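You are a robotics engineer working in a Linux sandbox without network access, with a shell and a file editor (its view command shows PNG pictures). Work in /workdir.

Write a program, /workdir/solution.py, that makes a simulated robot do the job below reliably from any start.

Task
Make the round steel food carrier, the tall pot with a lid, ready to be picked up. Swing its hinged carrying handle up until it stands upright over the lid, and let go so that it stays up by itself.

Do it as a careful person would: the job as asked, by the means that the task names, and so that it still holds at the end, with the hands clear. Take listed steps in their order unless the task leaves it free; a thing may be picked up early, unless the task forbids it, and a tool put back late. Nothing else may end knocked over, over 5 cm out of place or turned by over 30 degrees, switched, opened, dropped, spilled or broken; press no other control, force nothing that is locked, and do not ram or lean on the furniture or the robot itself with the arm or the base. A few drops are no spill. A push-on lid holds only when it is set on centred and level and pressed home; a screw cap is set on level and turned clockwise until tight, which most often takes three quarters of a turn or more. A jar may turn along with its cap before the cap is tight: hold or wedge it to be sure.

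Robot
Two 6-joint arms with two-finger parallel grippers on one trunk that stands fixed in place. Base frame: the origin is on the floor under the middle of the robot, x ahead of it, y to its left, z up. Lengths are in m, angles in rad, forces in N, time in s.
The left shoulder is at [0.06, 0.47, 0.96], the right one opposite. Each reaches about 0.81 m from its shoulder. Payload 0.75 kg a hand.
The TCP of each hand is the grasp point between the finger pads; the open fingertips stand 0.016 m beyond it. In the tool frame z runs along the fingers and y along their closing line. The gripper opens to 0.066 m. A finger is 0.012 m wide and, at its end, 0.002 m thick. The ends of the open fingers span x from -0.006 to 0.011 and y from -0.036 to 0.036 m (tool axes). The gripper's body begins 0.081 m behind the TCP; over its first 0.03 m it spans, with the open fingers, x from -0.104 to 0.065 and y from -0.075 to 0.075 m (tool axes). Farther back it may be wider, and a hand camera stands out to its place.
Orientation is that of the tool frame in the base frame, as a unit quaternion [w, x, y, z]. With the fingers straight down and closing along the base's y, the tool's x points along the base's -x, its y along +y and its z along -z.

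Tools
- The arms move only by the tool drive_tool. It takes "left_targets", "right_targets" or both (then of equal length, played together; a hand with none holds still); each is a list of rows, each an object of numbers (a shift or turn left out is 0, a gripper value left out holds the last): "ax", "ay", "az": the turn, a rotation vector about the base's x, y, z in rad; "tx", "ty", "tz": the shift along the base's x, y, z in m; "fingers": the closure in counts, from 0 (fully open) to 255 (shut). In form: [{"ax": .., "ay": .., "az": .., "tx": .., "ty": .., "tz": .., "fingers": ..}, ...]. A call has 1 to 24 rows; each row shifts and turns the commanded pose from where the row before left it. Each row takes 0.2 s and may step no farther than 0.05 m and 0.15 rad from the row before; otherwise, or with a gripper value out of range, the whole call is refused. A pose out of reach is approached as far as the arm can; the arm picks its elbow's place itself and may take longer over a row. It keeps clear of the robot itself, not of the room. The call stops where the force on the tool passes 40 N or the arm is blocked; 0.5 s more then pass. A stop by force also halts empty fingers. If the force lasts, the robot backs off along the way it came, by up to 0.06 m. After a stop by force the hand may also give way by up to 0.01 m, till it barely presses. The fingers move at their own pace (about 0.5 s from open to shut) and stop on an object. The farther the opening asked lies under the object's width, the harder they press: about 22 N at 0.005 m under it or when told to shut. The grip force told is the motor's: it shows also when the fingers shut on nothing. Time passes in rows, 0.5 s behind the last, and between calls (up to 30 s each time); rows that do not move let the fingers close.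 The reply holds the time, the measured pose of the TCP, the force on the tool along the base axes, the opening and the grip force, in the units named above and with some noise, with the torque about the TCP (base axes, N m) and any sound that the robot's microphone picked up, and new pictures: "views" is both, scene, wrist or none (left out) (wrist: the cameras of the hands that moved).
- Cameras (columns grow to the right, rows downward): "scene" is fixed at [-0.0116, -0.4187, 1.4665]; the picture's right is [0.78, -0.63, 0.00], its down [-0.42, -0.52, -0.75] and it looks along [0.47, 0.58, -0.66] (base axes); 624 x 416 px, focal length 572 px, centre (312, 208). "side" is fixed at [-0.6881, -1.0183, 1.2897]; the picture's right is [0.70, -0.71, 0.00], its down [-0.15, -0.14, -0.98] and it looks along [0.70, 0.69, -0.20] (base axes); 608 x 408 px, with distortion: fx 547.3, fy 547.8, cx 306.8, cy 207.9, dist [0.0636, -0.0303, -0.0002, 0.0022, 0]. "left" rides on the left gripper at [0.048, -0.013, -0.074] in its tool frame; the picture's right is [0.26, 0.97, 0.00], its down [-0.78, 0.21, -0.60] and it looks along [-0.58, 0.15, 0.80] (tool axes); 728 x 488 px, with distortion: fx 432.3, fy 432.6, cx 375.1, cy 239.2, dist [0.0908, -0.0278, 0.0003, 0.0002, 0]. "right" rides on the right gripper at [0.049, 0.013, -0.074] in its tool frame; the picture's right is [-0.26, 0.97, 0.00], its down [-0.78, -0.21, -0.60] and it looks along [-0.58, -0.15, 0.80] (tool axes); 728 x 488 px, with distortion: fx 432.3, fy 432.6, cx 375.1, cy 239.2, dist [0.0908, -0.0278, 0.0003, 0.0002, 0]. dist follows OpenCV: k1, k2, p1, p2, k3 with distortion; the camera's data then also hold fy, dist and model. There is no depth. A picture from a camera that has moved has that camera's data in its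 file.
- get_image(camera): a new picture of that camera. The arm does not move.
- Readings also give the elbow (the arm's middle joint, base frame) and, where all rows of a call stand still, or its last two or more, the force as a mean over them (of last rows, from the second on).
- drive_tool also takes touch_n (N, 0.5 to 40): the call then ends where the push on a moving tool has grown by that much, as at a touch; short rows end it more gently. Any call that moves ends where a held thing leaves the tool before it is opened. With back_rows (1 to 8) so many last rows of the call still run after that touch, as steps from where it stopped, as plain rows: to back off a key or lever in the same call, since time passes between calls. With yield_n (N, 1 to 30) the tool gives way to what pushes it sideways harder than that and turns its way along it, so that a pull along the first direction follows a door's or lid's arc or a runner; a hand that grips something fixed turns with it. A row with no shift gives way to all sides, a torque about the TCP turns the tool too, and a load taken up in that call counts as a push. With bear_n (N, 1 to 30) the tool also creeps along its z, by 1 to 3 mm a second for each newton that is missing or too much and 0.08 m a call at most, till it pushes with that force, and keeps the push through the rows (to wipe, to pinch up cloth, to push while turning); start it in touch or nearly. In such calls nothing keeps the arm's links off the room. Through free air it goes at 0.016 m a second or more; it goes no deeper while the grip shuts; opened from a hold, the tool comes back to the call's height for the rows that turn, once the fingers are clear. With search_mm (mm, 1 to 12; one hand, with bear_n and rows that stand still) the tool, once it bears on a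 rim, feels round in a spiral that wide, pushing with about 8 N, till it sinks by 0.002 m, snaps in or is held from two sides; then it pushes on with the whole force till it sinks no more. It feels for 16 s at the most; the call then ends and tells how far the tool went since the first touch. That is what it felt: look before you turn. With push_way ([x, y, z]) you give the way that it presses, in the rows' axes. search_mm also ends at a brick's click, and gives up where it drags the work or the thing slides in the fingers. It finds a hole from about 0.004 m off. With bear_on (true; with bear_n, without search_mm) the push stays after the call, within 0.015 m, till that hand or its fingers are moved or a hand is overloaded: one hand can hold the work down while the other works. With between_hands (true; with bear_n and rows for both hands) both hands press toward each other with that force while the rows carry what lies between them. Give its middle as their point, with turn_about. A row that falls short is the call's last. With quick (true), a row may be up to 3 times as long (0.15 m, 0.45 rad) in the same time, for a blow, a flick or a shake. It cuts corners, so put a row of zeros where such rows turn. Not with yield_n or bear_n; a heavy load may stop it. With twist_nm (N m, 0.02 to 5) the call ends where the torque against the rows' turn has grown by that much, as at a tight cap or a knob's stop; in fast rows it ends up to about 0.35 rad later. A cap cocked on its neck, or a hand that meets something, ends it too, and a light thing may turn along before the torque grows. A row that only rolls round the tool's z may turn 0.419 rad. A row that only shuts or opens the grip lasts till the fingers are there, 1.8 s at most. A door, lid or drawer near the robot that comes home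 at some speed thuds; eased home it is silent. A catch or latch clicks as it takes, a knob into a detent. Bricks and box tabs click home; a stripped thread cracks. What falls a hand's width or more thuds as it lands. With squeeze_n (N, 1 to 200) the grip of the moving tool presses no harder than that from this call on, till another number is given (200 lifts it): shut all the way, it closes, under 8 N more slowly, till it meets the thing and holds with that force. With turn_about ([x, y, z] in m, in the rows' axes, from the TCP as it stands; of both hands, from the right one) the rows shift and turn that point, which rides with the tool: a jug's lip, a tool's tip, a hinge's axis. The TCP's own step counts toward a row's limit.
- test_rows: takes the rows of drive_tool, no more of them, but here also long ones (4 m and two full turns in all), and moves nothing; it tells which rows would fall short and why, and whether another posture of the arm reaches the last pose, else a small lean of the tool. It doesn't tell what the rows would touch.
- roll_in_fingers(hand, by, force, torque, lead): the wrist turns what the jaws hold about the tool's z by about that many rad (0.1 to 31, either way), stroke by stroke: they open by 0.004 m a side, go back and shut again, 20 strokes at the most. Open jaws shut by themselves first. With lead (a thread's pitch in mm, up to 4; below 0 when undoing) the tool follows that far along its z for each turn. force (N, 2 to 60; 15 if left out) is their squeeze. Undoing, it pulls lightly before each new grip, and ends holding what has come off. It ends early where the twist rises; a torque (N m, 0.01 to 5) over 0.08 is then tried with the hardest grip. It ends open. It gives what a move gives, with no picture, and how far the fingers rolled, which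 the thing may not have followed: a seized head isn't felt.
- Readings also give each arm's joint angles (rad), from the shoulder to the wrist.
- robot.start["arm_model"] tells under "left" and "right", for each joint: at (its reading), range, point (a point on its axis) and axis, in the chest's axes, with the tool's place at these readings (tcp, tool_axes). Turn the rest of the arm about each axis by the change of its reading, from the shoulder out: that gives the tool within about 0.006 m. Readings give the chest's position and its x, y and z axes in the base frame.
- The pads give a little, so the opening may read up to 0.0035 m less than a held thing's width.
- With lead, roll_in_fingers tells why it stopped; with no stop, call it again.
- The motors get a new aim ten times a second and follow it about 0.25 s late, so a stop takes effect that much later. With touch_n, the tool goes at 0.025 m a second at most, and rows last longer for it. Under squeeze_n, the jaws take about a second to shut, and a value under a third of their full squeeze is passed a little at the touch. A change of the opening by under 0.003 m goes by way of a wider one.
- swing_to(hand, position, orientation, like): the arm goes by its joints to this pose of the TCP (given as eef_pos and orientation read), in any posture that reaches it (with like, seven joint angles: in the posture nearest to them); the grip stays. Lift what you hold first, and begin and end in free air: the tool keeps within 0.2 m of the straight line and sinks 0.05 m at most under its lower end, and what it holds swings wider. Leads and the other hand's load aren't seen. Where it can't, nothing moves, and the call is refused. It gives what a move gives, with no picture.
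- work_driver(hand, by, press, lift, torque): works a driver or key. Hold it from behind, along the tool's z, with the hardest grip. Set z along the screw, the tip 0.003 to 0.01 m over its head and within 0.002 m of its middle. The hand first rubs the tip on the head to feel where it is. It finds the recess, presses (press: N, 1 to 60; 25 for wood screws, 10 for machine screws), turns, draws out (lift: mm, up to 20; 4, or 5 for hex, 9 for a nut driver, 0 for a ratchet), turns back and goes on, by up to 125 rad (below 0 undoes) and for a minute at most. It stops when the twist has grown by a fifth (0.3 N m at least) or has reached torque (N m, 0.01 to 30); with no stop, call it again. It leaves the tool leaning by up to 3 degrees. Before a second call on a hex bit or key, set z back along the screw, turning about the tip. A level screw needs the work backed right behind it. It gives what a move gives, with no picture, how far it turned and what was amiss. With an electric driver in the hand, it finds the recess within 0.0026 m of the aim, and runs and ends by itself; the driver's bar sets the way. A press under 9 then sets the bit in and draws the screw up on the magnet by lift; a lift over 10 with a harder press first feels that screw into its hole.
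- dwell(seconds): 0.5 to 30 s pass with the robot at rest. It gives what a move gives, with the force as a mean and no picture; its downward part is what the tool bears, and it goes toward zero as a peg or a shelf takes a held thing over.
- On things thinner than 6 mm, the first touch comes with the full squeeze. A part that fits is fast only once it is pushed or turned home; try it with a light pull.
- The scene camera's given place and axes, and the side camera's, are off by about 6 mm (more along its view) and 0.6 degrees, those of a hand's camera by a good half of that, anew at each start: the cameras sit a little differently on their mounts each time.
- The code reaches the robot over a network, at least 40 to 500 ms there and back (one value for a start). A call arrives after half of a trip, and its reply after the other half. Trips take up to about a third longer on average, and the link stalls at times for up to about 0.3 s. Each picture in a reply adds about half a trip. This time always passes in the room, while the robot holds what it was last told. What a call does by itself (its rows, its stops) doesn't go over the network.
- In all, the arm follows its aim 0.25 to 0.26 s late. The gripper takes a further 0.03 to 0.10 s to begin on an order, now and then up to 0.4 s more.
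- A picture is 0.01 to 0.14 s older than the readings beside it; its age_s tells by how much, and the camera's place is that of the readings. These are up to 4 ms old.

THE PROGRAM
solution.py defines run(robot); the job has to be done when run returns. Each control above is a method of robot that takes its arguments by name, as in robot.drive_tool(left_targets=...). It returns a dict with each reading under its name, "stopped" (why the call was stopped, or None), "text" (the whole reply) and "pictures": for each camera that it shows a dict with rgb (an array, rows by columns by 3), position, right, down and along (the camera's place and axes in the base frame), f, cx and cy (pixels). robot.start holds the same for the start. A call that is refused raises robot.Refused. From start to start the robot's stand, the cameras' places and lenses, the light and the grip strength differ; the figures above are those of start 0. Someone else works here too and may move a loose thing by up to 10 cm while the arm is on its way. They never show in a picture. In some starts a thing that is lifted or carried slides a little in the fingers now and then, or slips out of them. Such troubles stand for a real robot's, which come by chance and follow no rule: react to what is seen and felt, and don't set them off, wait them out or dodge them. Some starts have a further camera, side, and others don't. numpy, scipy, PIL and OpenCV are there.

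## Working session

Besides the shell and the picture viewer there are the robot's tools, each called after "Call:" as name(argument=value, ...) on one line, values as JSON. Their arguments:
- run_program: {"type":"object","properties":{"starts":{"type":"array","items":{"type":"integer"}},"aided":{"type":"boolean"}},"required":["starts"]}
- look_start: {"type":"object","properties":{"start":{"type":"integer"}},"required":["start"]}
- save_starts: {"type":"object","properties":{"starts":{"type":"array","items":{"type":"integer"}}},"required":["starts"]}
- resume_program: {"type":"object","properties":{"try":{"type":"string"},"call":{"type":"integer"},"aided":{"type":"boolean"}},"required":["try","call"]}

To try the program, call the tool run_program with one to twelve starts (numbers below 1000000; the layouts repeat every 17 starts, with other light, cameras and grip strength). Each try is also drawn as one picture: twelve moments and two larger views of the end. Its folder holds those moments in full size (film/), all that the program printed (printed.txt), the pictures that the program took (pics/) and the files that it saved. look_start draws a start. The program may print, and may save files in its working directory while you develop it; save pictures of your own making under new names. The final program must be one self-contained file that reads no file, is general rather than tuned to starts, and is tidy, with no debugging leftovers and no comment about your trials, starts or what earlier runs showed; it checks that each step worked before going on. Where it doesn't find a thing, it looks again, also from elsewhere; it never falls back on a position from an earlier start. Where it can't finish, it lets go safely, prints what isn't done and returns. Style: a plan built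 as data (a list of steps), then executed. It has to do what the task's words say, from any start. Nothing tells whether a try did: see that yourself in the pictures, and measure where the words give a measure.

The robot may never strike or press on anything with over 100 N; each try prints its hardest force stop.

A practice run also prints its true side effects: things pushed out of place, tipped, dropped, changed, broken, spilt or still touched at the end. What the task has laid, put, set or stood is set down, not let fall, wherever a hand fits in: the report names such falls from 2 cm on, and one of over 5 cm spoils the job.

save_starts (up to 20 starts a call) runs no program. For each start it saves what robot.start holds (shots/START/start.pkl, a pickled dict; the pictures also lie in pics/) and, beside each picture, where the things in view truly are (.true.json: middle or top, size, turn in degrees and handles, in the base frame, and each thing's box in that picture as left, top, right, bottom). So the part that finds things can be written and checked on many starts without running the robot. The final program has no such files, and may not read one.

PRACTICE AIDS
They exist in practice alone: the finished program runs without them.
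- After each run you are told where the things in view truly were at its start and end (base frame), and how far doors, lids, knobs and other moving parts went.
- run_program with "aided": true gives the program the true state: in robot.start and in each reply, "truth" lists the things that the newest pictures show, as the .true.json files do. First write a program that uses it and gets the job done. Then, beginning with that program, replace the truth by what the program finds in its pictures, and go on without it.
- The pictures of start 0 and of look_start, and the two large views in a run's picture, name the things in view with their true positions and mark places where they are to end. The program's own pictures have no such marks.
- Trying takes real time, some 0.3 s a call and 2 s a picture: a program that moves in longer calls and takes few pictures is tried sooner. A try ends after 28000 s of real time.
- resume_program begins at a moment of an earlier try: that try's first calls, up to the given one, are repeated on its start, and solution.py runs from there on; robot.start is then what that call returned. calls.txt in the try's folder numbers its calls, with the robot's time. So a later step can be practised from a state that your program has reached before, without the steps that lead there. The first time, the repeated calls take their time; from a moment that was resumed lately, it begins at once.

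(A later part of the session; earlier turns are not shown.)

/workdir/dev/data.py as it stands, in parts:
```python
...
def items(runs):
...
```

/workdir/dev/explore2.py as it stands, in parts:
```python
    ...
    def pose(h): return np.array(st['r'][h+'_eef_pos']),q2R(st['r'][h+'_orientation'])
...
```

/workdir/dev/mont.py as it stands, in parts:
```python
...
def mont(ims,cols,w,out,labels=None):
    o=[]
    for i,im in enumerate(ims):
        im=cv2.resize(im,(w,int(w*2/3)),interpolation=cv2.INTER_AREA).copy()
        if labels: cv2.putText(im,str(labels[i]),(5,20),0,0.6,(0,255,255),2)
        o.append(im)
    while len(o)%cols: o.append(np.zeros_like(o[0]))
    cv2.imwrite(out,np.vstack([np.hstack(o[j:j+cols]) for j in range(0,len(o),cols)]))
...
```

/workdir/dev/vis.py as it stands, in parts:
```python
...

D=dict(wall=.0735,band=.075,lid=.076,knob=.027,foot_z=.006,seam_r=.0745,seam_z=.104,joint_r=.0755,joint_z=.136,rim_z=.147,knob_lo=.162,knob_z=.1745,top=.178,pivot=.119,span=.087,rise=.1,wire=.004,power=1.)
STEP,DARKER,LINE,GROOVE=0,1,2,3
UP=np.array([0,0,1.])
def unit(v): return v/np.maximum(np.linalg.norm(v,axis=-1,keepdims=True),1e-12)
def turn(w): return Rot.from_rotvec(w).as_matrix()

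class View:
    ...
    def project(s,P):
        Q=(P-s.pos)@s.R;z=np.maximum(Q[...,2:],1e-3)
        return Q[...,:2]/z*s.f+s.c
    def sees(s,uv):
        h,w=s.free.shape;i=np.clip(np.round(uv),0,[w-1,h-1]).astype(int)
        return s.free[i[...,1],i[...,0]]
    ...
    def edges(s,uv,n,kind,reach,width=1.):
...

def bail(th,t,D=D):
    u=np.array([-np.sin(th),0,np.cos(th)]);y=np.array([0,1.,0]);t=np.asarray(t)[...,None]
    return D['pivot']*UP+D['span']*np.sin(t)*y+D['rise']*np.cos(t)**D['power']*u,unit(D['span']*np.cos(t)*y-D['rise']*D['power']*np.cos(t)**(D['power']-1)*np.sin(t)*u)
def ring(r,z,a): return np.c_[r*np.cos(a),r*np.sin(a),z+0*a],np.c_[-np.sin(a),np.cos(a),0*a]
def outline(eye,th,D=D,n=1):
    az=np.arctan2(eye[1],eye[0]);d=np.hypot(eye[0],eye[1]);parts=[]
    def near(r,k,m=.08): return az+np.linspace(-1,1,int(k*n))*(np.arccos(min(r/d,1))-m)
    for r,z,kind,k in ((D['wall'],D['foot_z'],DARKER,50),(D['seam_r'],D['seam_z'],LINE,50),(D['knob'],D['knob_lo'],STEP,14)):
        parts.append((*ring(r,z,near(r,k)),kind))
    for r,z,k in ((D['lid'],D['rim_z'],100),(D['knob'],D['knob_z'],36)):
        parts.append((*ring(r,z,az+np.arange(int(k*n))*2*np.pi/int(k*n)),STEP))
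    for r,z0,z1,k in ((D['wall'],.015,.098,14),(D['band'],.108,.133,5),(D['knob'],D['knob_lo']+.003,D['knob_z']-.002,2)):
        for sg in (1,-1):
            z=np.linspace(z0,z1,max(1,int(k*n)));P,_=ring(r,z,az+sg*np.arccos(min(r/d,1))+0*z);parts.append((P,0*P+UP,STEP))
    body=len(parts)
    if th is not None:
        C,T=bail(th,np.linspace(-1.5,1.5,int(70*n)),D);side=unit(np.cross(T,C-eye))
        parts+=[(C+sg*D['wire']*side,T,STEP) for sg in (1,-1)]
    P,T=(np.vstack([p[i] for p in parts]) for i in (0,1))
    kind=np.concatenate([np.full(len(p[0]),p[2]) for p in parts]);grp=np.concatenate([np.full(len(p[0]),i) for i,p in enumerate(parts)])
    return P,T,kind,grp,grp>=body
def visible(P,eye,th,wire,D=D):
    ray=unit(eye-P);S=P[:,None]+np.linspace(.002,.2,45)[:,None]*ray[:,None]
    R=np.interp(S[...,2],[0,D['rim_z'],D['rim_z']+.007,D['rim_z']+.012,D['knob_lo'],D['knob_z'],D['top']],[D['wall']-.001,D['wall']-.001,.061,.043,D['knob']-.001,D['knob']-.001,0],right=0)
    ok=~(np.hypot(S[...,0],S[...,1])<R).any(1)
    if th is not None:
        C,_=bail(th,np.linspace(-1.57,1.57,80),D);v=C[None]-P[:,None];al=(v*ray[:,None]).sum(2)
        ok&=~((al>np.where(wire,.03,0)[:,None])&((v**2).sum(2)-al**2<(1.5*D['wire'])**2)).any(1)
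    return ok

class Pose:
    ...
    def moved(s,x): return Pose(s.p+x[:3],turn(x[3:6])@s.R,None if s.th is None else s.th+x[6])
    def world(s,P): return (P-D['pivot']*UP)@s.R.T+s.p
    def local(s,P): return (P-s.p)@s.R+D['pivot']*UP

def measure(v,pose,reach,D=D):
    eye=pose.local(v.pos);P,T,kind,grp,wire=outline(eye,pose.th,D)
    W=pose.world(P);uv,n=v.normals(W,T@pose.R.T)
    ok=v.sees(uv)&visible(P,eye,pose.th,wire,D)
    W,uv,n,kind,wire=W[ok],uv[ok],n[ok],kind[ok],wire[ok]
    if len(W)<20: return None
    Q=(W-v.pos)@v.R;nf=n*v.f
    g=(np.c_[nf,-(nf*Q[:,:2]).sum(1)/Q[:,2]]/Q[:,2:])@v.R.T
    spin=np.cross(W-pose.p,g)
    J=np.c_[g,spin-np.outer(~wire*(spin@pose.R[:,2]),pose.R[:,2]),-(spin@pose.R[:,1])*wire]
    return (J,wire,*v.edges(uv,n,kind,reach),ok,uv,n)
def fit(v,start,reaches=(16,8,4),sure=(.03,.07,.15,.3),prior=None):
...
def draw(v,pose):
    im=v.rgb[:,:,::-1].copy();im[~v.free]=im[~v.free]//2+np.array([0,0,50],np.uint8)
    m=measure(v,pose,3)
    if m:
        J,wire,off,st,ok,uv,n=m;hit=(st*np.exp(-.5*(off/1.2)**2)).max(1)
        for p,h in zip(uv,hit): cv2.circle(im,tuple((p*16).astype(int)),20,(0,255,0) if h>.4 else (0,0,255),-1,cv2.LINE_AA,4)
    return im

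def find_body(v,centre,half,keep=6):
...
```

View /workdir/view/m.jpg

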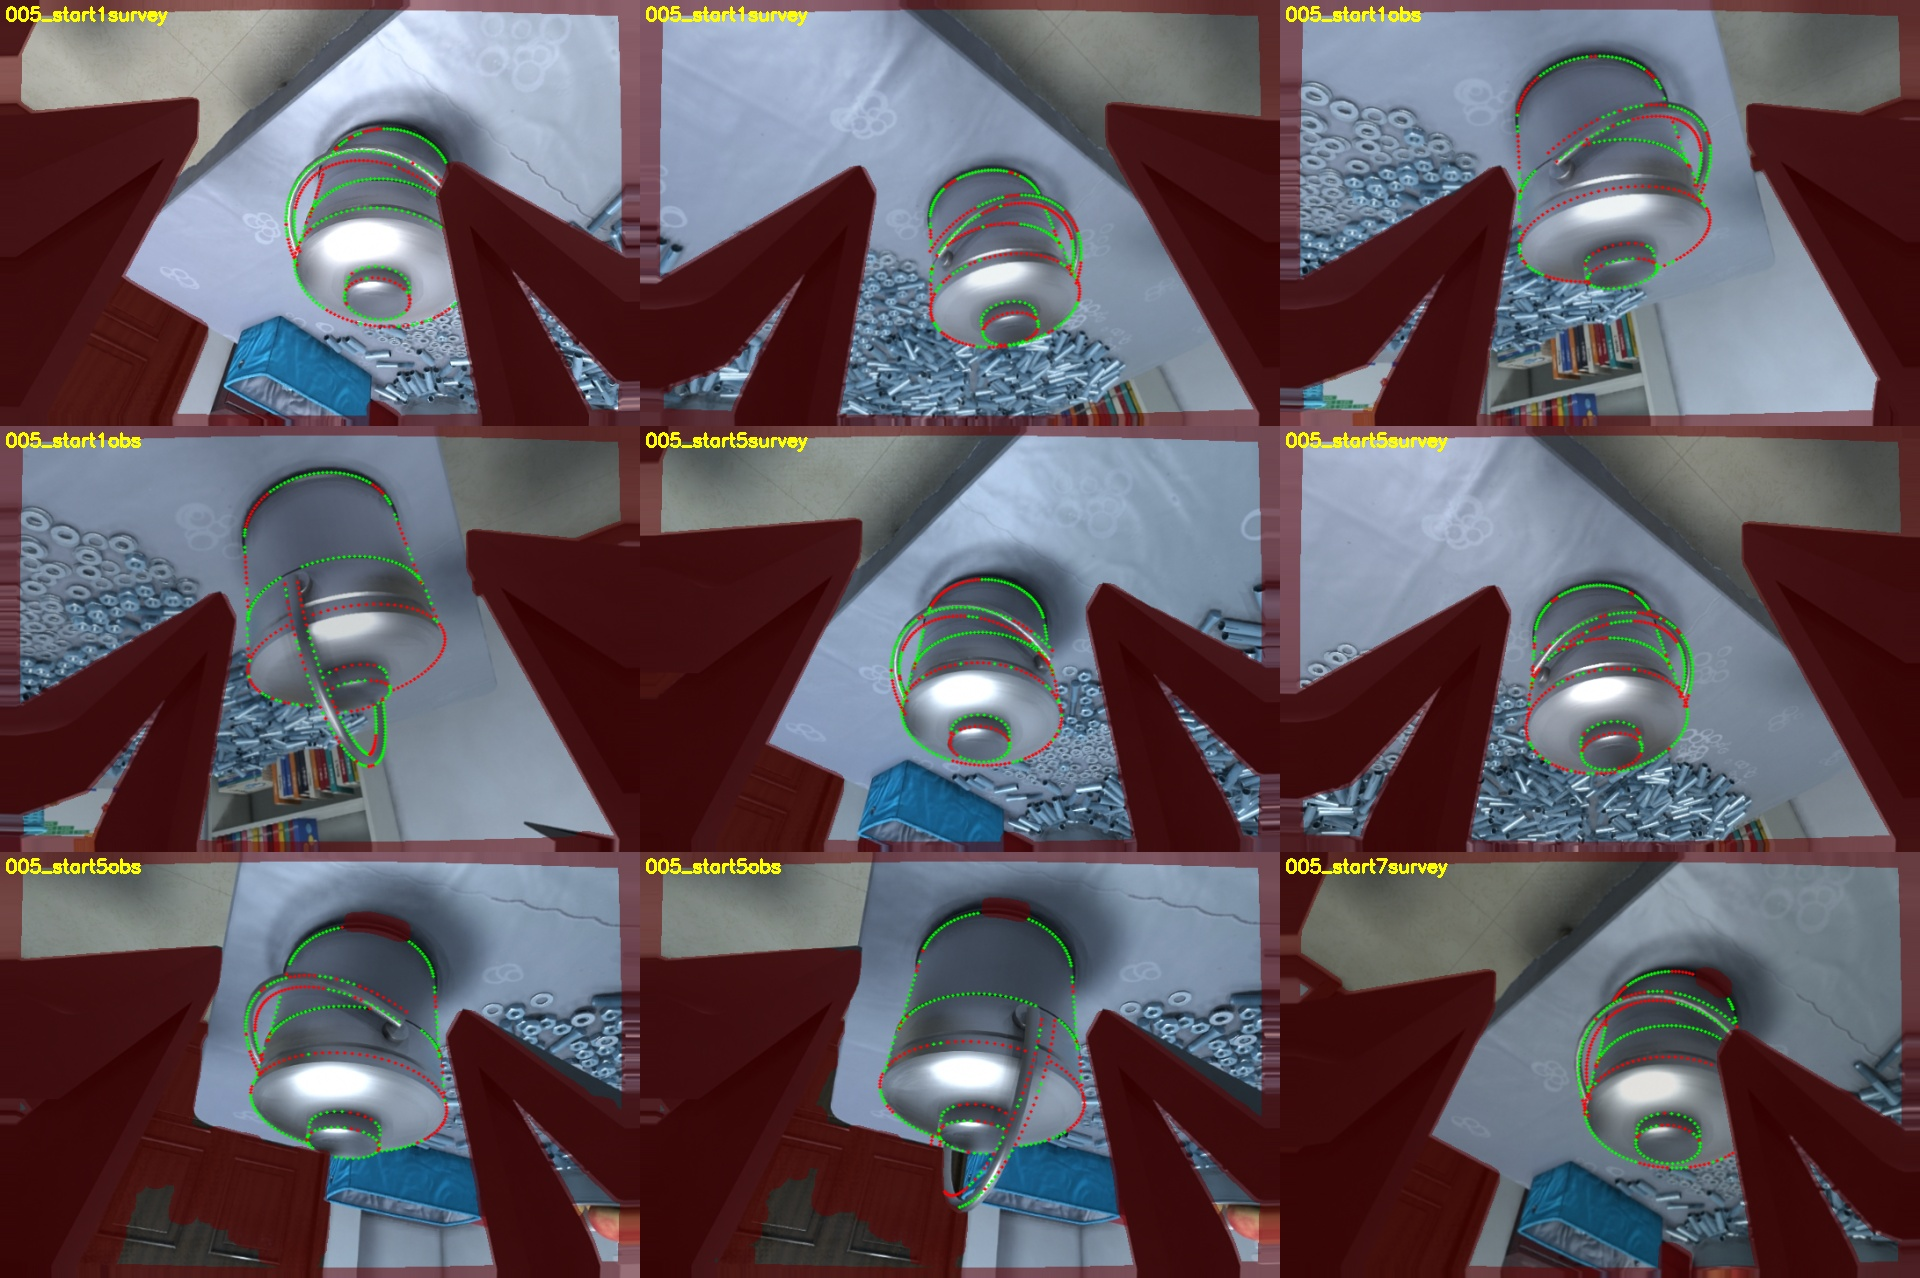

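```bash
cd /workdir/dev; cat > ba.py <<'E'
import vis
from vis import *;from data import *;from mont import mont
import sys
np.set_printoptions(precision=1,suppress=True,linewidth=170)
I=items(RUNS);V=[]
D.update(seam_z=.1075,knob=.026,knob_lo=.163,knob_z=.174,foot_z=.008)
for run in RUNS:
    X=[x for x in I if x['run']==run];o=[x for x in X if x['tag']=='obs']
    for x in [y for y in X if y['tag']=='survey']+[o[0],o[3],o[4],o[5],o[6],o[-1]]:
        v=View(x['pic']);c=find_body(v,x['pivot'],(.04,.04,.03),3)
        F=[fit(v,Pose(p,turn(x['yaw']*UP)),(16,12,8,4),sure=(.03,.05 if x['cam']!='scene' else .01,.1,.1)) for p,s in c];b=max(F,key=lambda f:f.body)
        if b.body<.35: continue
        b.th=x['th'];V.append([v,b,x])
keys=[k for k in D if k not in('lid','pivot','top','joint_r','joint_z')]
def pts(v,pose,DD):
    eye=pose.local(v.pos);return v.project(pose.world(outline(eye,pose.th,DD)[0]))
for it,reach in enumerate([10,10,8,8,6,6,4,4,4,3,3,3]):
    A=np.zeros((len(keys),)*2);B=np.zeros(len(keys));store=[]
    for e in V:
        v,b,x=e
        b=fit(v,b,(reach,),sure=(.03,.03,.03,.005),prior=Pose(b.p,b.R,x['th']));e[1]=b
        J,wire,off,st,ok,uv,n=measure(v,b,reach)
        JD=np.array([((pts(v,b,{**D,k:D[k]+1e-5})[ok]-uv)*n).sum(1)/1e-5 for k in keys]).T
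        sg=max(reach/3,1);w=st*np.exp(-.5*(off/sg)**2);w/=w.sum(1,keepdims=True)+.15;a=w.sum(1);r=(w*off).sum(1)
        H=J.T@(a[:,None]*J)+np.diag([1,1,1,1,1,1,1e7]);C=J.T@(a[:,None]*JD);Hi=np.linalg.inv(H)
        A+=JD.T@(a[:,None]*JD)-C.T@Hi@C;B+=JD.T@r-C.T@Hi@(J.T@r);store.append((Hi,J.T@r,C))
    d=np.linalg.solve(A+np.diag([1e5 if k!='power' else 10 for k in keys]),B)*1.3
    for k,dd in zip(keys,d): D[k]+=dd
    for e,(Hi,g,C) in zip(V,store):
        s=e[1].body,e[1].wire;e[1]=e[1].moved(Hi@(g-C@d));e[1].body,e[1].wire=s
    print(it,np.mean([e[1].body for e in V]).round(3),np.mean([e[1].wire for e in V]).round(3))
print({k:round(float(x),4) for k,x in D.items()})
pickle.dump(dict(D),open('D.pkl','wb'))
print([(e[2]['cam'][0],round(float(e[1].body),2),round(float(e[1].wire),2)) for e in V])
S=V[9:18]
def crop(v,b):
    c=v.project(b.p).astype(int);h=int(.14*v.f[0]/np.linalg.norm(b.p-v.pos));im=cv2.copyMakeBorder(draw(v,b),300,300,300,300,0);return im[c[1]+300-h:c[1]+300+h,c[0]+300-h*3//2:c[0]+300+h*3//2]
mont([crop(v,b) for v,b,x in S],3,640,'../view/m.jpg')
E
time python3 ba.py
```

```text
0 0.472 0.371
1 0.512 0.495
2 0.539 0.525
3 0.543 0.522
4 0.55 0.532
5 0.556 0.539
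6 0.559 0.542
7 0.562 0.549
8 0.566 0.554
9 0.568 0.555
10 0.569 0.554
11 0.569 0.554
{'wall': 0.074, 'band': 0.0746, 'lid': 0.076, 'knob': 0.0266, 'foot_z': 0.0052, 'seam_r': 0.0759, 'seam_z': 0.1087, 'joint_r': 0.0755, 'joint_z': 0.136, 'rim_z': 0.1456, 'knob_lo': 0.1622, 'knob_z': 0.1769, 'top': 0.178, 'pivot': 0.119, 'span': 0.0832, 'rise': 0.1033, 'wire': 0.0028, 'power': 0.8432}
[('l', 0.61, 0.68), ('r', 0.59, 0.68), ('s', 0.53, 0.57), ('l', 0.63, 0.59), ('l', 0.61, 0.5), ('l', 0.64, 0.67), ('l', 0.63, 0.67), ('l', 0.63, 0.65), ('l', 0.61, 0.63), ('l', 0.64, 0.66), ('r', 0.57, 0.58), ('r', 0.5, 0.57), ('r', 0.49, 0.52), ('r', 0.5, 0.52), ('r', 0.55, 0.56), ('r', 0.51, 0.44), ('r', 0.5, 0.56), ('l', 0.59, 0.7), ('r', 0.58, 0.59), ('s', 0.42, 0.43), ('l', 0.47, 0.54), ('l', 0.63, 0.51), ('l', 0.41, 0.41), ('l', 0.64, 0.43), ('l', 0.49, 0.45), ('l', 0.62, 0.63), ('r', 0.57, 0.6), ('s', 0.57, 0.73), ('r', 0.5, 0.6), ('r', 0.51, 0.53), ('r', 0.48, 0.45), ('r', 0.52, 0.49), ('r', 0.54, 0.59), ('r', 0.52, 0.58), ('l', 0.62, 0.69), ('r', 0.58, 0.65), ('s', 0.54, 0.56), ('l', 0.61, 0.6), ('l', 0.64, 0.52), ('l', 0.52, 0.47), ('l', 0.65, 0.51), ('l', 0.65, 0.49), ('l', 0.66, 0.48), ('l', 0.58, 0.68), ('r', 0.58, 0.59), ('s', 0.36, 0.28), ('l', 0.63, 0.64), ('l', 0.61, 0.5), ('l', 0.62, 0.56), ('l', 0.63, 0.37), ('l', 0.64, 0.47), ('l', 0.63, 0.49)]
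real	0m39.572s
user	0m36.614s
sys	0m3.314s
```

View /workdir/view/m.jpg

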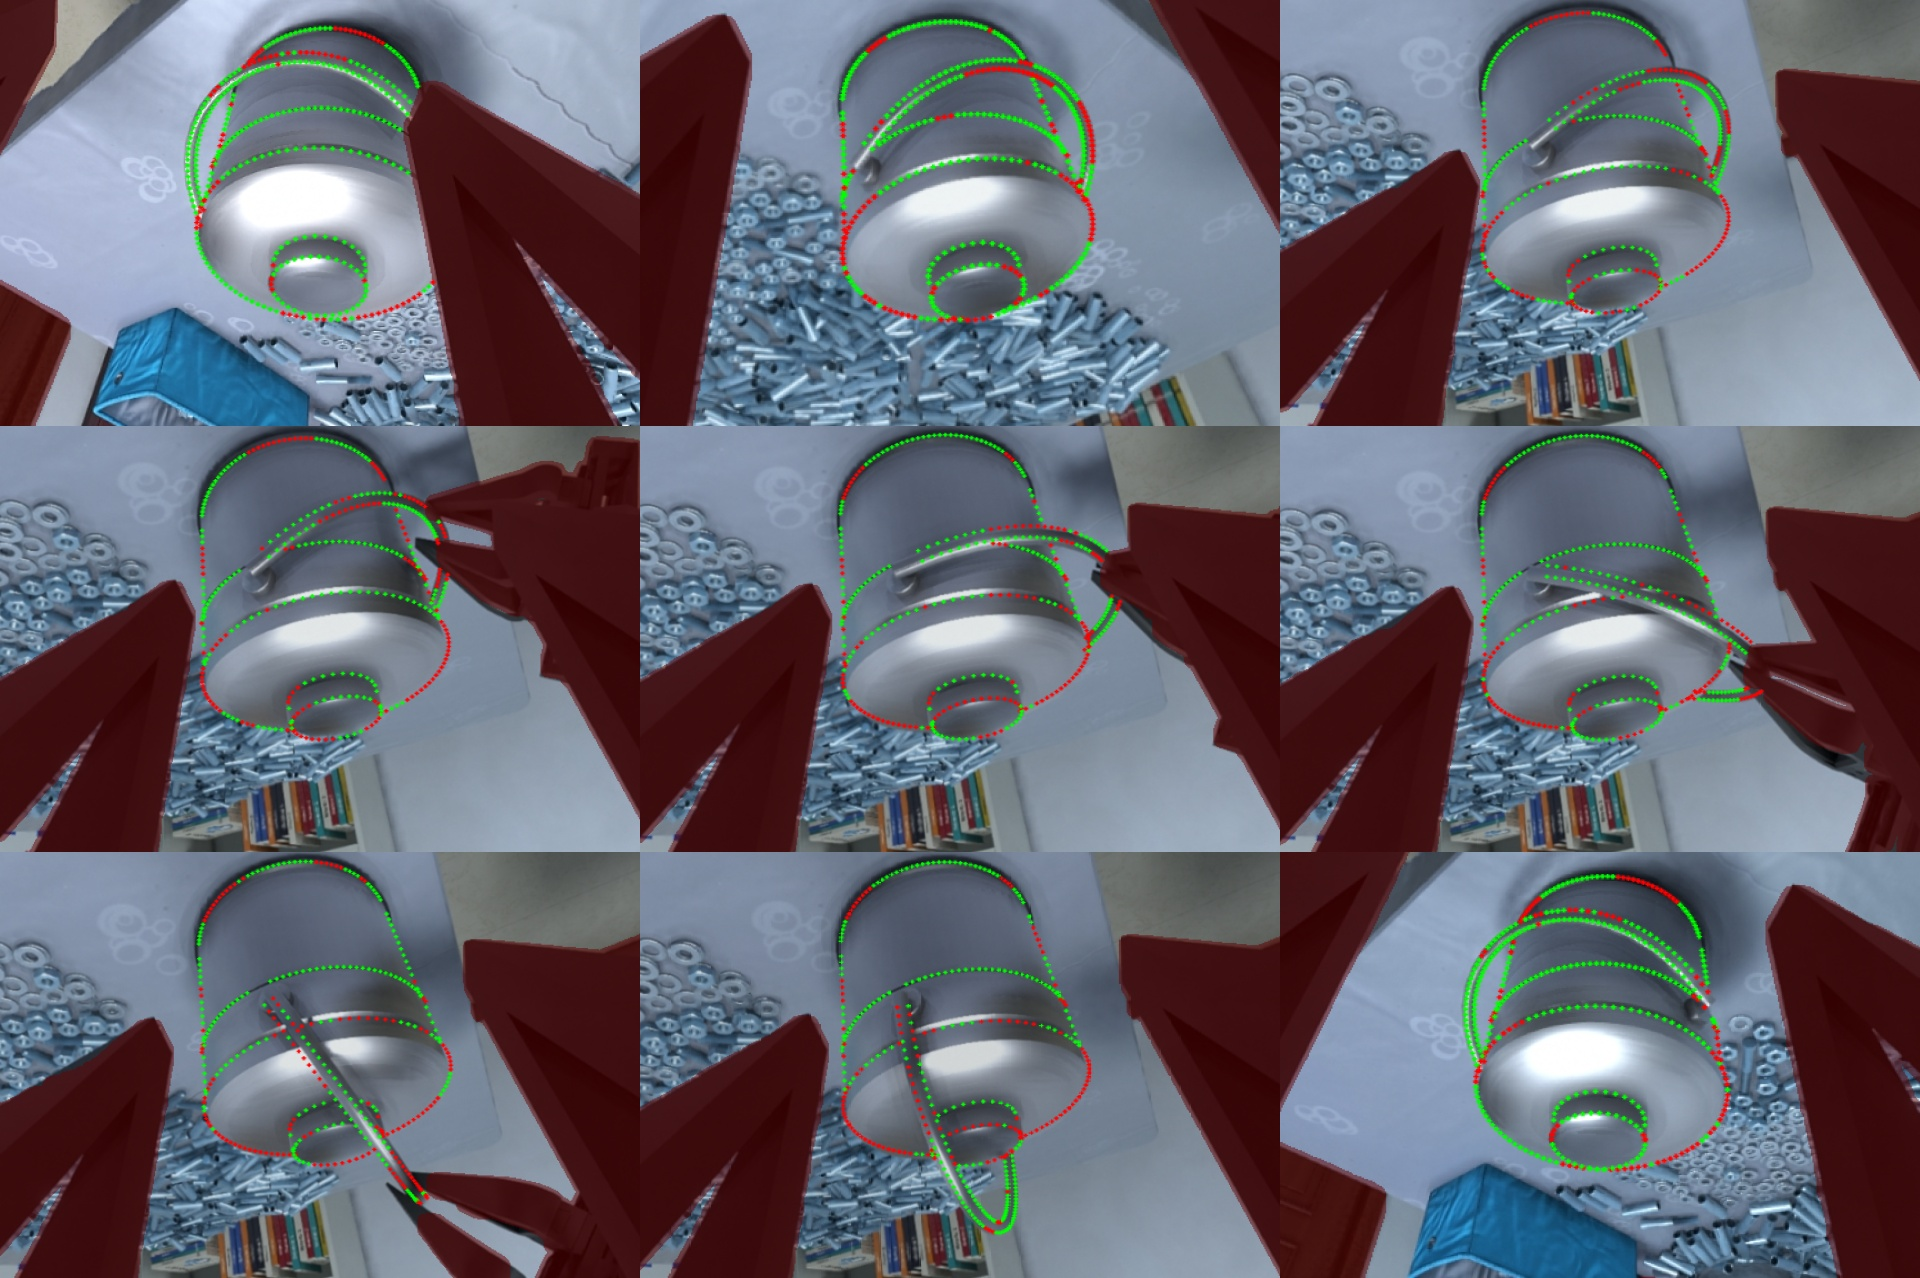

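```bash
cd /workdir/dev; cat > man.py <<'E'
from vis import *;from data import *
from scipy.optimize import least_squares
I=items(['005_start5','005_start1']);o=[x for x in I if x['tag']=='obs'];X=[o[0],o[-1]]
A=[dict(seam=[(72,500),(110,552),(180,597),(310,640),(420,645),(520,628),(590,590),(632,535)],foot=[(92,760),(130,825),(220,880),(340,904),(450,888),(530,840),(570,775)],joint=[(200,492),(300,521),(420,530),(520,519),(620,475)],rim=[(63,335),(200,437),(300,460),(420,469),(520,463),(600,440),(660,400),(676,355),(62,300),(100,237),(620,270),(660,315)],kt=[(265,205),(300,238),(400,255),(480,245),(504,218),(470,180),(290,172)],kb=[(267,265),(300,290),(400,305),(470,295),(497,272)],side=[(84,560),(87,650),(605,620),(590,700)],h=[(197,600),(260,647),(340,693),(440,728),(540,740),(610,726),(665,685),(688,610),(680,530),(655,475)]),
dict(seam=[(1022,625),(1060,675),(1130,708),(1230,722),(1330,712),(1420,683),(1520,625),(1575,560)],foot=[(1108,840),(1130,905),(1200,960),(1330,987),(1450,965),(1540,900),(1590,810)],rim=[(975,485),(1040,525),(1130,545),(1230,543),(1330,520),(1470,475),(1550,415),(1578,350),(1540,283),(1000,385)],kt=[(1129,300),(1170,322),(1250,322),(1310,306),(1180,255)],kb=[(1140,345),(1190,372),(1280,368),(1340,348)],h=[(1441,660),(1425,530),(1395,400),(1340,240),(1270,115),(1205,63),(1170,85),(1160,160),(1166,250)])]
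V=[View(x['pic']) for x in X]
for i,a in enumerate(A):
    p=X[i]['pic'];K=np.array([[p['f'],0,p['cx']-.5],[0,p['fy'],p['cy']-.5],[0,0,1]])
    for k in a:
        u=(np.array(a[k],float)-[896*i,0]+.5)/2.8-.5+[200,80];u=np.array([727,487])-u
        a[k]=cv2.undistortPoints(u[:,None],K,np.array(p['dist']),P=K)[:,0]
keys=['wall','knob','foot_z','seam_r','seam_z','joint_z','rim_z','knob_lo','knob_z','span','rise']
d0=np.array([D[k] for k in keys])
def res(x):
    DD={**D,**dict(zip(keys,x[12:]))};r=[];a=np.linspace(0,2*np.pi,400)
    for i,v in enumerate(V):
        ps=Pose(X[i]['pivot']+x[6*i:6*i+3],turn(x[6*i+3:6*i+6]));eye=ps.local(v.pos);az=np.arctan2(eye[1],eye[0]);g=np.arccos(DD['wall']/np.hypot(*eye[:2]));z=np.linspace(0,.12,50)
        C=dict(seam=ring(DD['seam_r'],DD['seam_z'],a)[0],foot=ring(DD['wall'],DD['foot_z'],a)[0],joint=ring(.0755,DD['joint_z'],a)[0],rim=ring(.076,DD['rim_z'],a)[0],kt=ring(DD['knob'],DD['knob_z'],a)[0],kb=ring(DD['knob'],DD['knob_lo'],a)[0],side=np.vstack([ring(DD['wall'],z,az+s*g+0*z)[0] for s in(1,-1)]),h=bail(X[i]['th'],np.linspace(-1.57,1.57,300),DD)[0])
        for k,u in A[i].items():
            c=v.project(ps.world(C[k]));j=np.linalg.norm(c[None,:-1]-u[:,None],axis=2).argmin(1);t=unit(c[j+1]-c[j]);e=u-c[j];r+=list(t[:,0]*e[:,1]-t[:,1]*e[:,0])
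    return np.r_[r,(x[12:]-d0)/.01]
s=least_squares(res,np.r_[np.zeros(12),d0],x_scale=.01,loss='soft_l1')
print(np.round(s.fun,1));print(1000*s.x[[0,1,2,6,7,8]],np.degrees(s.x[[3,4,5,9,10,11]]));print(dict(zip(keys,s.x[12:].round(4).tolist())))
E
python3 man.py
```

```text
[ 0.8 -0.4 -1.4 -0.   0.2  0.8 -0.1 -0.5  1.6  1.2 -0.7 -0.7  0.1  0.3
  0.  -0.3  0.2  0.1  0.3 -0.4  0.3  1.  -0.2 -0.8 -0.1 -0.1  0.2 -0.3
 -1.4  1.   0.4 -1.2 -0.8  1.3  0.1  0.2 -0.2  1.5 -0.6  0.3  1.3 -0.3
 -0.1  0.1  0.6 -0.2 -0.6  0.8  0.4  0.  -0.4  0.1  0.1 -0.  -0.4  0.2
 -1.2 -0.4  0.2  0.3  0.3  0.6  0.5 -0.5 -0.8 -0.3 -0.3  0.1 -0.8 -0.2
  1.4 -0.1 -0.6  0.4 -0.5  0.5  0.3 -1.8  0.6  0.4  0.2  3.  -1.6  0.1
 -0.8 -0.1 -0.1 -0.4  0.4 -1.  -0.2  0.5 -2.1 -0.5  0.6  1.4  0.1 -2.1
  0.2  0.1  0.1  0.1  0.2  0.5  0.1 -0.2 -0.3  0.1  0.  -0.  -0.3  0.5]
[15.86688971 -1.33583373 18.1297807  -3.17145338  4.95344305  9.89533729] [-5.49347035  2.86652268 -6.85619363  1.8682128   1.774701   -1.40299359]
{'wall': 0.0742, 'knob': 0.0291, 'foot_z': 0.0112, 'seam_r': 0.0759, 'seam_z': 0.102, 'joint_z': 0.1334, 'rim_z': 0.1484, 'knob_lo': 0.1621, 'knob_z': 0.1744, 'span': 0.0836, 'rise': 0.105}
```

```bash
cd /workdir/dev; python3 - <<'E'
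s=open('ba.py').read()
s=s.replace("D.update(seam_z=.1075,knob=.026,knob_lo=.163,knob_z=.174,foot_z=.008)","""D.update({'wall': 0.074, 'knob': 0.0285, 'foot_z': 0.011, 'seam_r': 0.0755, 'seam_z': 0.102, 'rim_z': 0.1484, 'knob_lo': 0.1621, 'knob_z': 0.1744, 'span': 0.085, 'rise': 0.104})
import json
for k in (2,3,4,7,9,12,15,16):
    S=pickle.load(open(f'../shots/{k}/start.pkl','rb'));T=json.load(open(f'../shots/{k}/pics/000_scene.true.json'))['things'];pv=np.array([t for t in T if 'pivot' in t][0]['pivot'])
    v=View(S['pictures']['scene']);c=find_body(v,pv,(.03,.03,.015),3)
    b=max([fit(v,Pose(p,np.eye(3)),(8,4),sure=(.03,.005,.01,.1)) for p,s in c],key=lambda f:f.body);b.th=np.radians(114);V.append([v,b,dict(cam='scene',th=b.th,pivot=pv,yaw=0)])
""")
s=s.replace("b=fit(v,b,(reach,),sure=(.03,.03,.03,.005),prior=Pose(b.p,b.R,x['th']))","b=fit(v,b,(reach,),sure=(.03,.03,.03,.005),prior=Pose(b.p,b.R,x['th'])) if x['cam']!='scene' else fit(v,b,(min(reach,4),),sure=(.03,.005,.005,.005),prior=Pose(b.p,turn(x['yaw']*UP),x['th']))")
s=s.replace("np.diag([1,1,1,1,1,1,1e7])","np.diag([1,1,1]+[1e5 if x['cam']=='scene' else 1]*3+[1e7])").replace("[10,10,8,8,6,6,4,4,4,3,3,3]","[8,6,6,6,4,4,4,4,4,4,3,3,3,3]").replace("S=V[9:18]","S=[V[i] for i in (0,6,8,11,17,19,21,24,30)]")
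open('ba.py','w').write(s)
E
python3 ba.py
```

```text
0 0.617 0.478
1 0.662 0.514
2 0.668 0.517
3 0.67 0.522
4 0.673 0.526
5 0.678 0.526
6 0.679 0.526
7 0.679 0.526
8 0.679 0.527
9 0.679 0.528
10 0.679 0.531
11 0.679 0.534
12 0.679 0.535
13 0.679 0.536
{'wall': 0.0745, 'band': 0.0764, 'lid': 0.076, 'knob': 0.0284, 'foot_z': 0.011, 'seam_r': 0.0763, 'seam_z': 0.1031, 'joint_r': 0.0755, 'joint_z': 0.136, 'rim_z': 0.1509, 'knob_lo': 0.1609, 'knob_z': 0.1763, 'top': 0.178, 'pivot': 0.119, 'span': 0.0846, 'rise': 0.1049, 'wire': 0.0028, 'power': 0.8092}
[('s', 0.63, 0.64), ('s', 0.68, 0.6), ('s', 0.68, 0.64), ('s', 0.68, 0.63), ('s', 0.64, 0.62), ('s', 0.64, 0.68), ('s', 0.67, 0.67), ('s', 0.68, 0.62), ('l', 0.71, 0.63), ('r', 0.61, 0.6), ('s', 0.59, 0.53), ('l', 0.72, 0.61), ('l', 0.75, 0.47), ('l', 0.74, 0.63), ('l', 0.73, 0.65), ('l', 0.74, 0.64), ('l', 0.7, 0.64), ('l', 0.69, 0.55), ('r', 0.63, 0.55), ('s', 0.34, 0.27), ('r', 0.66, 0.47), ('r', 0.65, 0.41), ('r', 0.68, 0.46), ('r', 0.69, 0.53), ('r', 0.7, 0.52), ('r', 0.64, 0.55), ('l', 0.67, 0.56), ('r', 0.6, 0.57), ('s', 0.44, 0.35), ('l', 0.74, 0.65), ('l', 0.74, 0.53), ('l', 0.72, 0.44), ('l', 0.74, 0.48), ('l', 0.76, 0.47), ('l', 0.77, 0.43), ('l', 0.66, 0.59), ('r', 0.63, 0.56), ('s', 0.69, 0.6), ('r', 0.68, 0.46), ('r', 0.68, 0.38), ('r', 0.64, 0.5), ('r', 0.7, 0.51), ('r', 0.7, 0.6), ('r', 0.67, 0.5), ('l', 0.73, 0.63), ('r', 0.58, 0.63), ('s', 0.64, 0.63), ('l', 0.74, 0.59), ('l', 0.74, 0.48), ('l', 0.68, 0.4), ('l', 0.76, 0.45), ('l', 0.79, 0.59), ('l', 0.78, 0.44), ('l', 0.67, 0.56), ('r', 0.57, 0.61), ('s', 0.42, 0.3), ('l', 0.75, 0.63), ('l', 0.73, 0.47), ('l', 0.72, 0.44), ('l', 0.76, 0.47), ('l', 0.78, 0.46), ('l', 0.77, 0.45)]
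```

View /workdir/view/m.jpg

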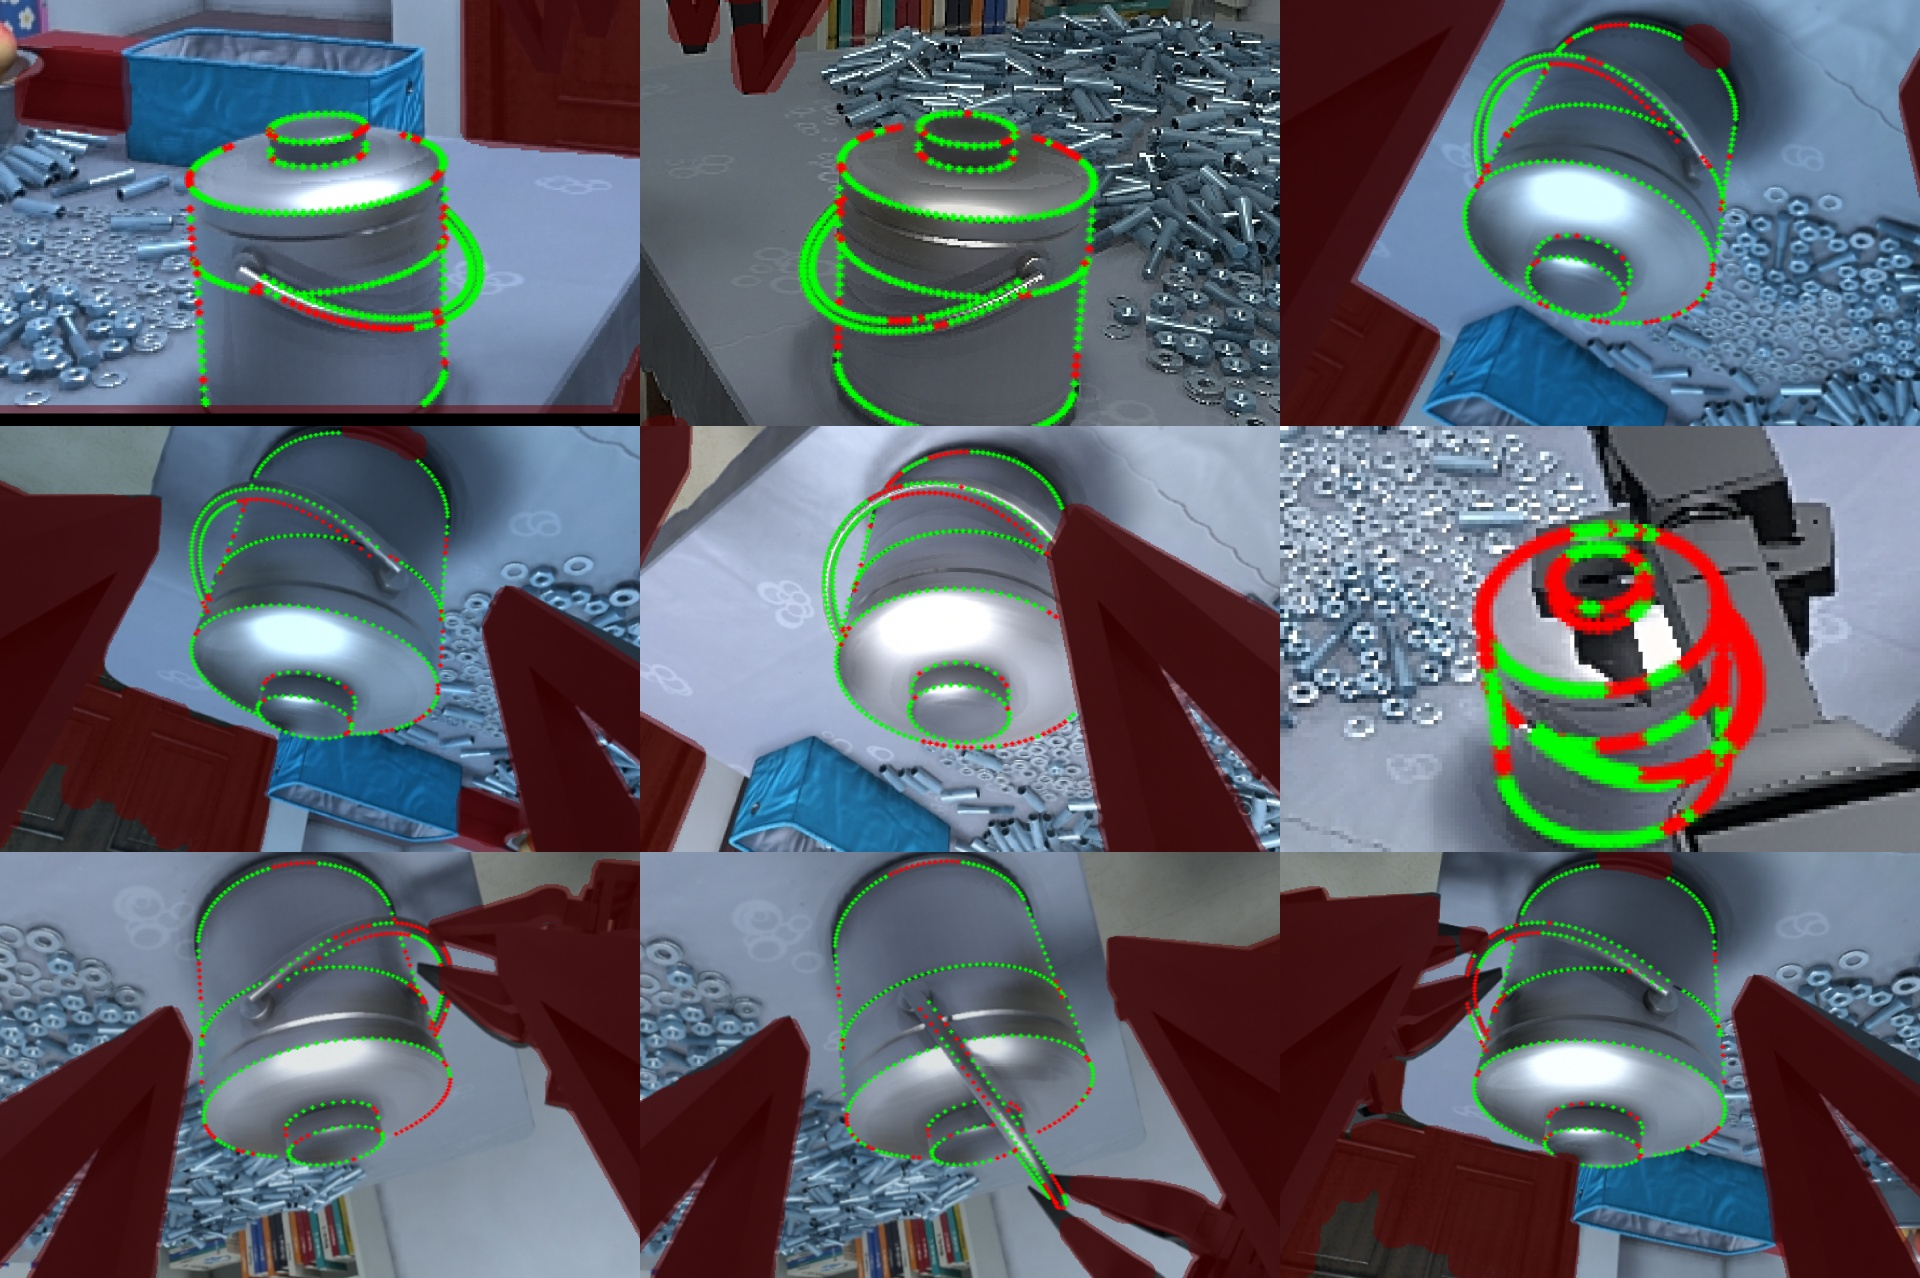

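```bash
cd /workdir/dev; cat > rect.py <<'E'
from vis import *;from data import *;from mont import mont
D.update(pickle.load(open('D.pkl','rb')));D.update(wire=.004,power=1.,span=.0865,rise=.103)
I=items(RUNS);ims=[]
X=[x for x in I if x['tag']=='survey' and x['cam']!='scene']
for x in [X[i] for i in (0,1,4,5,8,11)]:
    v=View(x['pic']);c=find_body(v,x['pivot'],(.04,.04,.03),3)
    b=max([fit(v,Pose(p,turn(x['yaw']*UP)),(16,12,8,4)) for p,s in c],key=lambda f:f.body)
    th=x['th'];u=np.array([-np.sin(th),0,np.cos(th)]);s=3200
    yy,uu=np.meshgrid((np.arange(640)-320)/s,(380-np.arange(426))/s)
    P=D['pivot']*UP+yy[...,None]*[0,1,0]+uu[...,None]*u
    im=cv2.remap(v.rgb[:,:,::-1].copy(),v.project(b.world(P)).astype(np.float32),None,cv2.INTER_CUBIC)
    im=np.clip((im.astype(float)-40)*1.6,0,255).astype(np.uint8)
    for t in np.linspace(-1.57,1.57,25):
        for e in(-.004,.004): cv2.circle(im,(int(320+s*(D['span']+e)*np.sin(t)),int(380-s*(D['rise']+e)*np.cos(t))),1,(0,255,255),-1)
    ims.append(im)
mont(ims,3,640,'../view/m.jpg')
E
python3 rect.py
```

```text
(no output)
```

View /workdir/view/m.jpg

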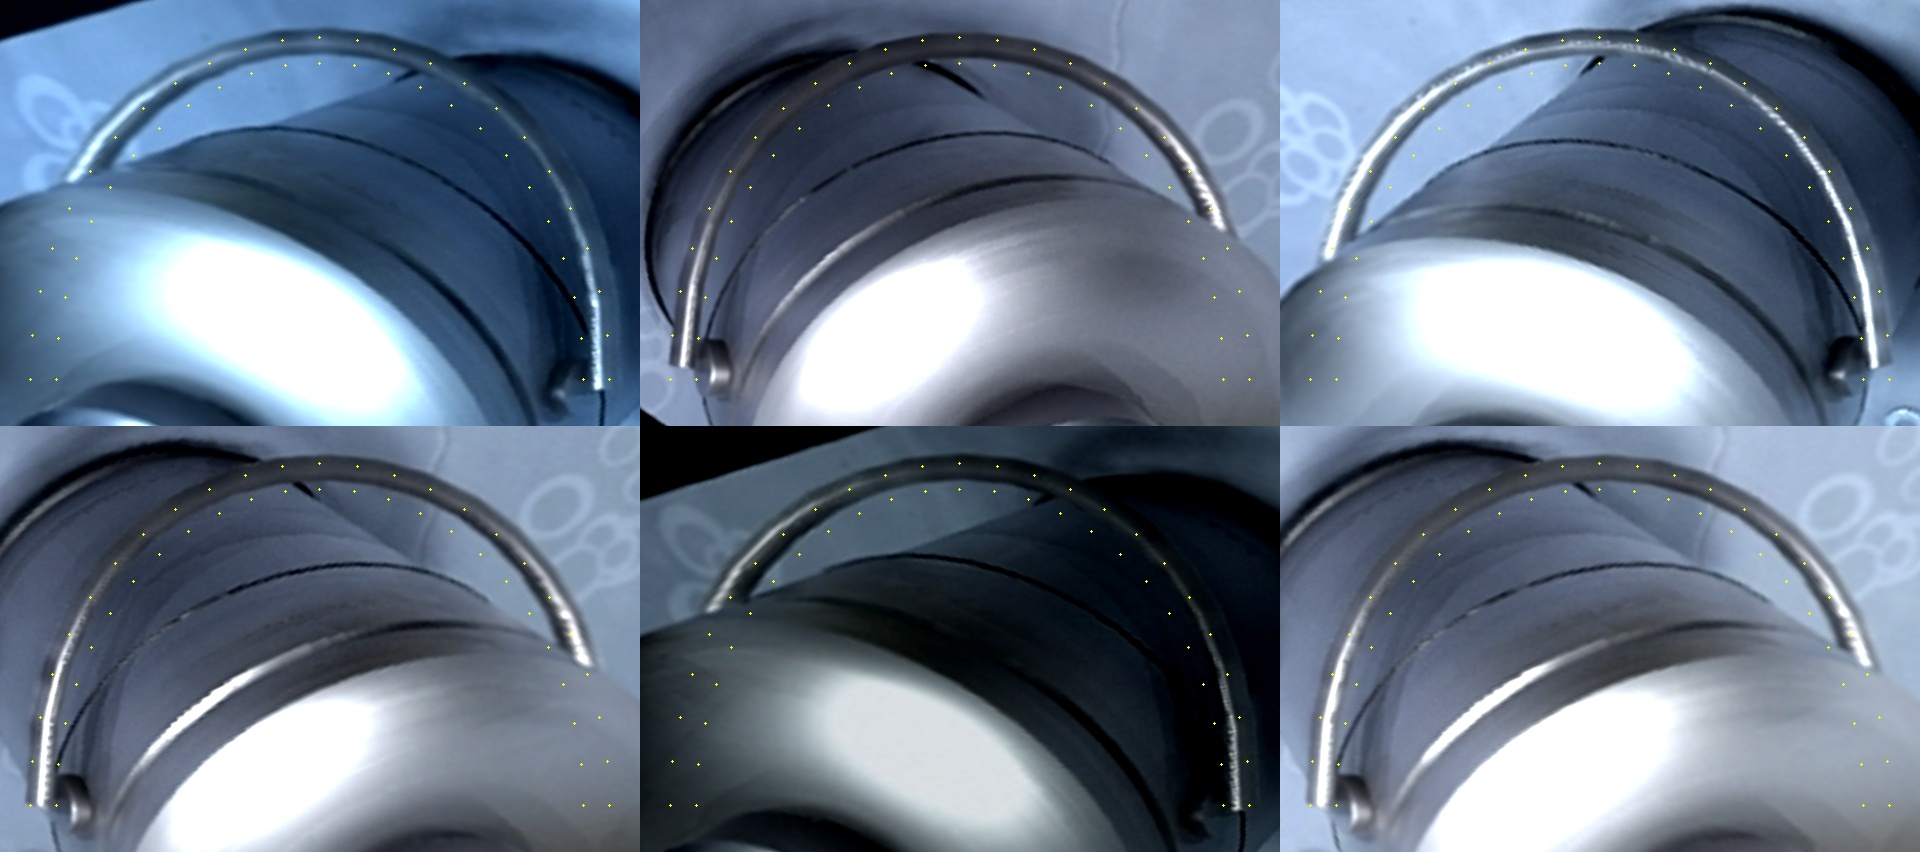

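```bash
cd /workdir/dev; python3 - <<'E'
s=open('vis.py').read()
a=s.index("def bail(");b=s.index("def ring(")
s=s[:a]+'''def bail(th,t,D=D):
    u=np.array([-np.sin(th),0,np.cos(th)]);y=np.array([0,1.,0]);t=np.asarray(t)[...,None];a=np.clip(t,-np.pi/2,np.pi/2)
    return D['pivot']*UP+D['span']*np.sin(a)*y+(D['rise']-D['arch']*(1-np.cos(a)+abs(t-a)))*u,unit(D['span']*np.cos(a)*y-D['arch']*np.sin(a)*u)
'''+s[b:]
s=s.replace("wire=.004,power=1.)","wire=.0037,arch=.0865)\nD.update({'wall': 0.0745, 'band': 0.0762, 'knob': 0.0284, 'foot_z': 0.011, 'seam_r': 0.0763, 'seam_z': 0.1031,'rim_z': 0.1509, 'knob_lo': 0.1609, 'knob_z': 0.1763, 'span': 0.0865, 'rise': 0.1055})")
s=s.replace("np.linspace(-1.5,1.5,int(70*n))","np.linspace(-1.7,1.7,int(70*n))").replace("np.linspace(-1.57,1.57,80)","np.linspace(-1.8,1.8,80)")
s=s.replace("[0,D['rim_z'],D['rim_z']+.007,D['rim_z']+.012,D['knob_lo'],D['knob_z'],D['top']],[D['wall']-.001,D['wall']-.001,.061,.043,D['knob']-.001,D['knob']-.001,0]","[0,D['rim_z'],D['rim_z']+.006,D['knob_lo'],D['knob_z'],D['top']],[D['wall']-.001,D['wall']-.001,.056,D['knob']-.001,D['knob']-.001,0]")
s=s.replace("    ok=v.sees(uv)&visible(P,eye,pose.th,wire,D)\n","    ok=v.sees(uv)&visible(P,eye,pose.th,wire,D)\n    ok[wire]=np.tile(ok[wire].reshape(2,-1).all(0),2)\n")
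s=s.replace("    return (J,wire,*v.edges(uv,n,kind,reach),ok,uv,n)","""    off,st=v.edges(uv,n,kind,reach)
    if wire.any():
        own=st[wire];near=cv2.dilate(np.roll(own,len(own)//2,0),np.ones((1,3),np.uint8))
        st[wire]=own*(.2+.8*near)
    return J,wire,off,st,ok,uv,n""")
open('vis.py','w').write(s)
s=open('ba.py').read()
a=s.index("D.update(");b=s.index("import json");s=s[:a]+s[b:]
s=s.replace("S=[V[i] for i in (0,6,8,11,17,19,21,24,30)]","S=[V[i] for i in (8,11,17,20,21,24,30,33,38)]").replace("print([(e[2]","0 and print([(e[2]").replace("[8,6,6,6,4,4,4,4,4,4,3,3,3,3]","[10,8,6,6,4,4,4,3,3,3]")
open('ba.py','w').write(s)
E
python3 ba.py
```

```text
0 0.686 0.509
1 0.69 0.477
2 0.69 0.477
3 0.693 0.514
4 0.693 0.533
5 0.694 0.544
6 0.694 0.546
7 0.694 0.547
8 0.695 0.549
9 0.694 0.551
{'wall': 0.0746, 'band': 0.0764, 'lid': 0.076, 'knob': 0.0284, 'foot_z': 0.0116, 'seam_r': 0.0764, 'seam_z': 0.1037, 'joint_r': 0.0755, 'joint_z': 0.136, 'rim_z': 0.1514, 'knob_lo': 0.1615, 'knob_z': 0.1768, 'top': 0.178, 'pivot': 0.119, 'span': 0.0875, 'rise': 0.1058, 'wire': 0.0039, 'arch': 0.0911}
```

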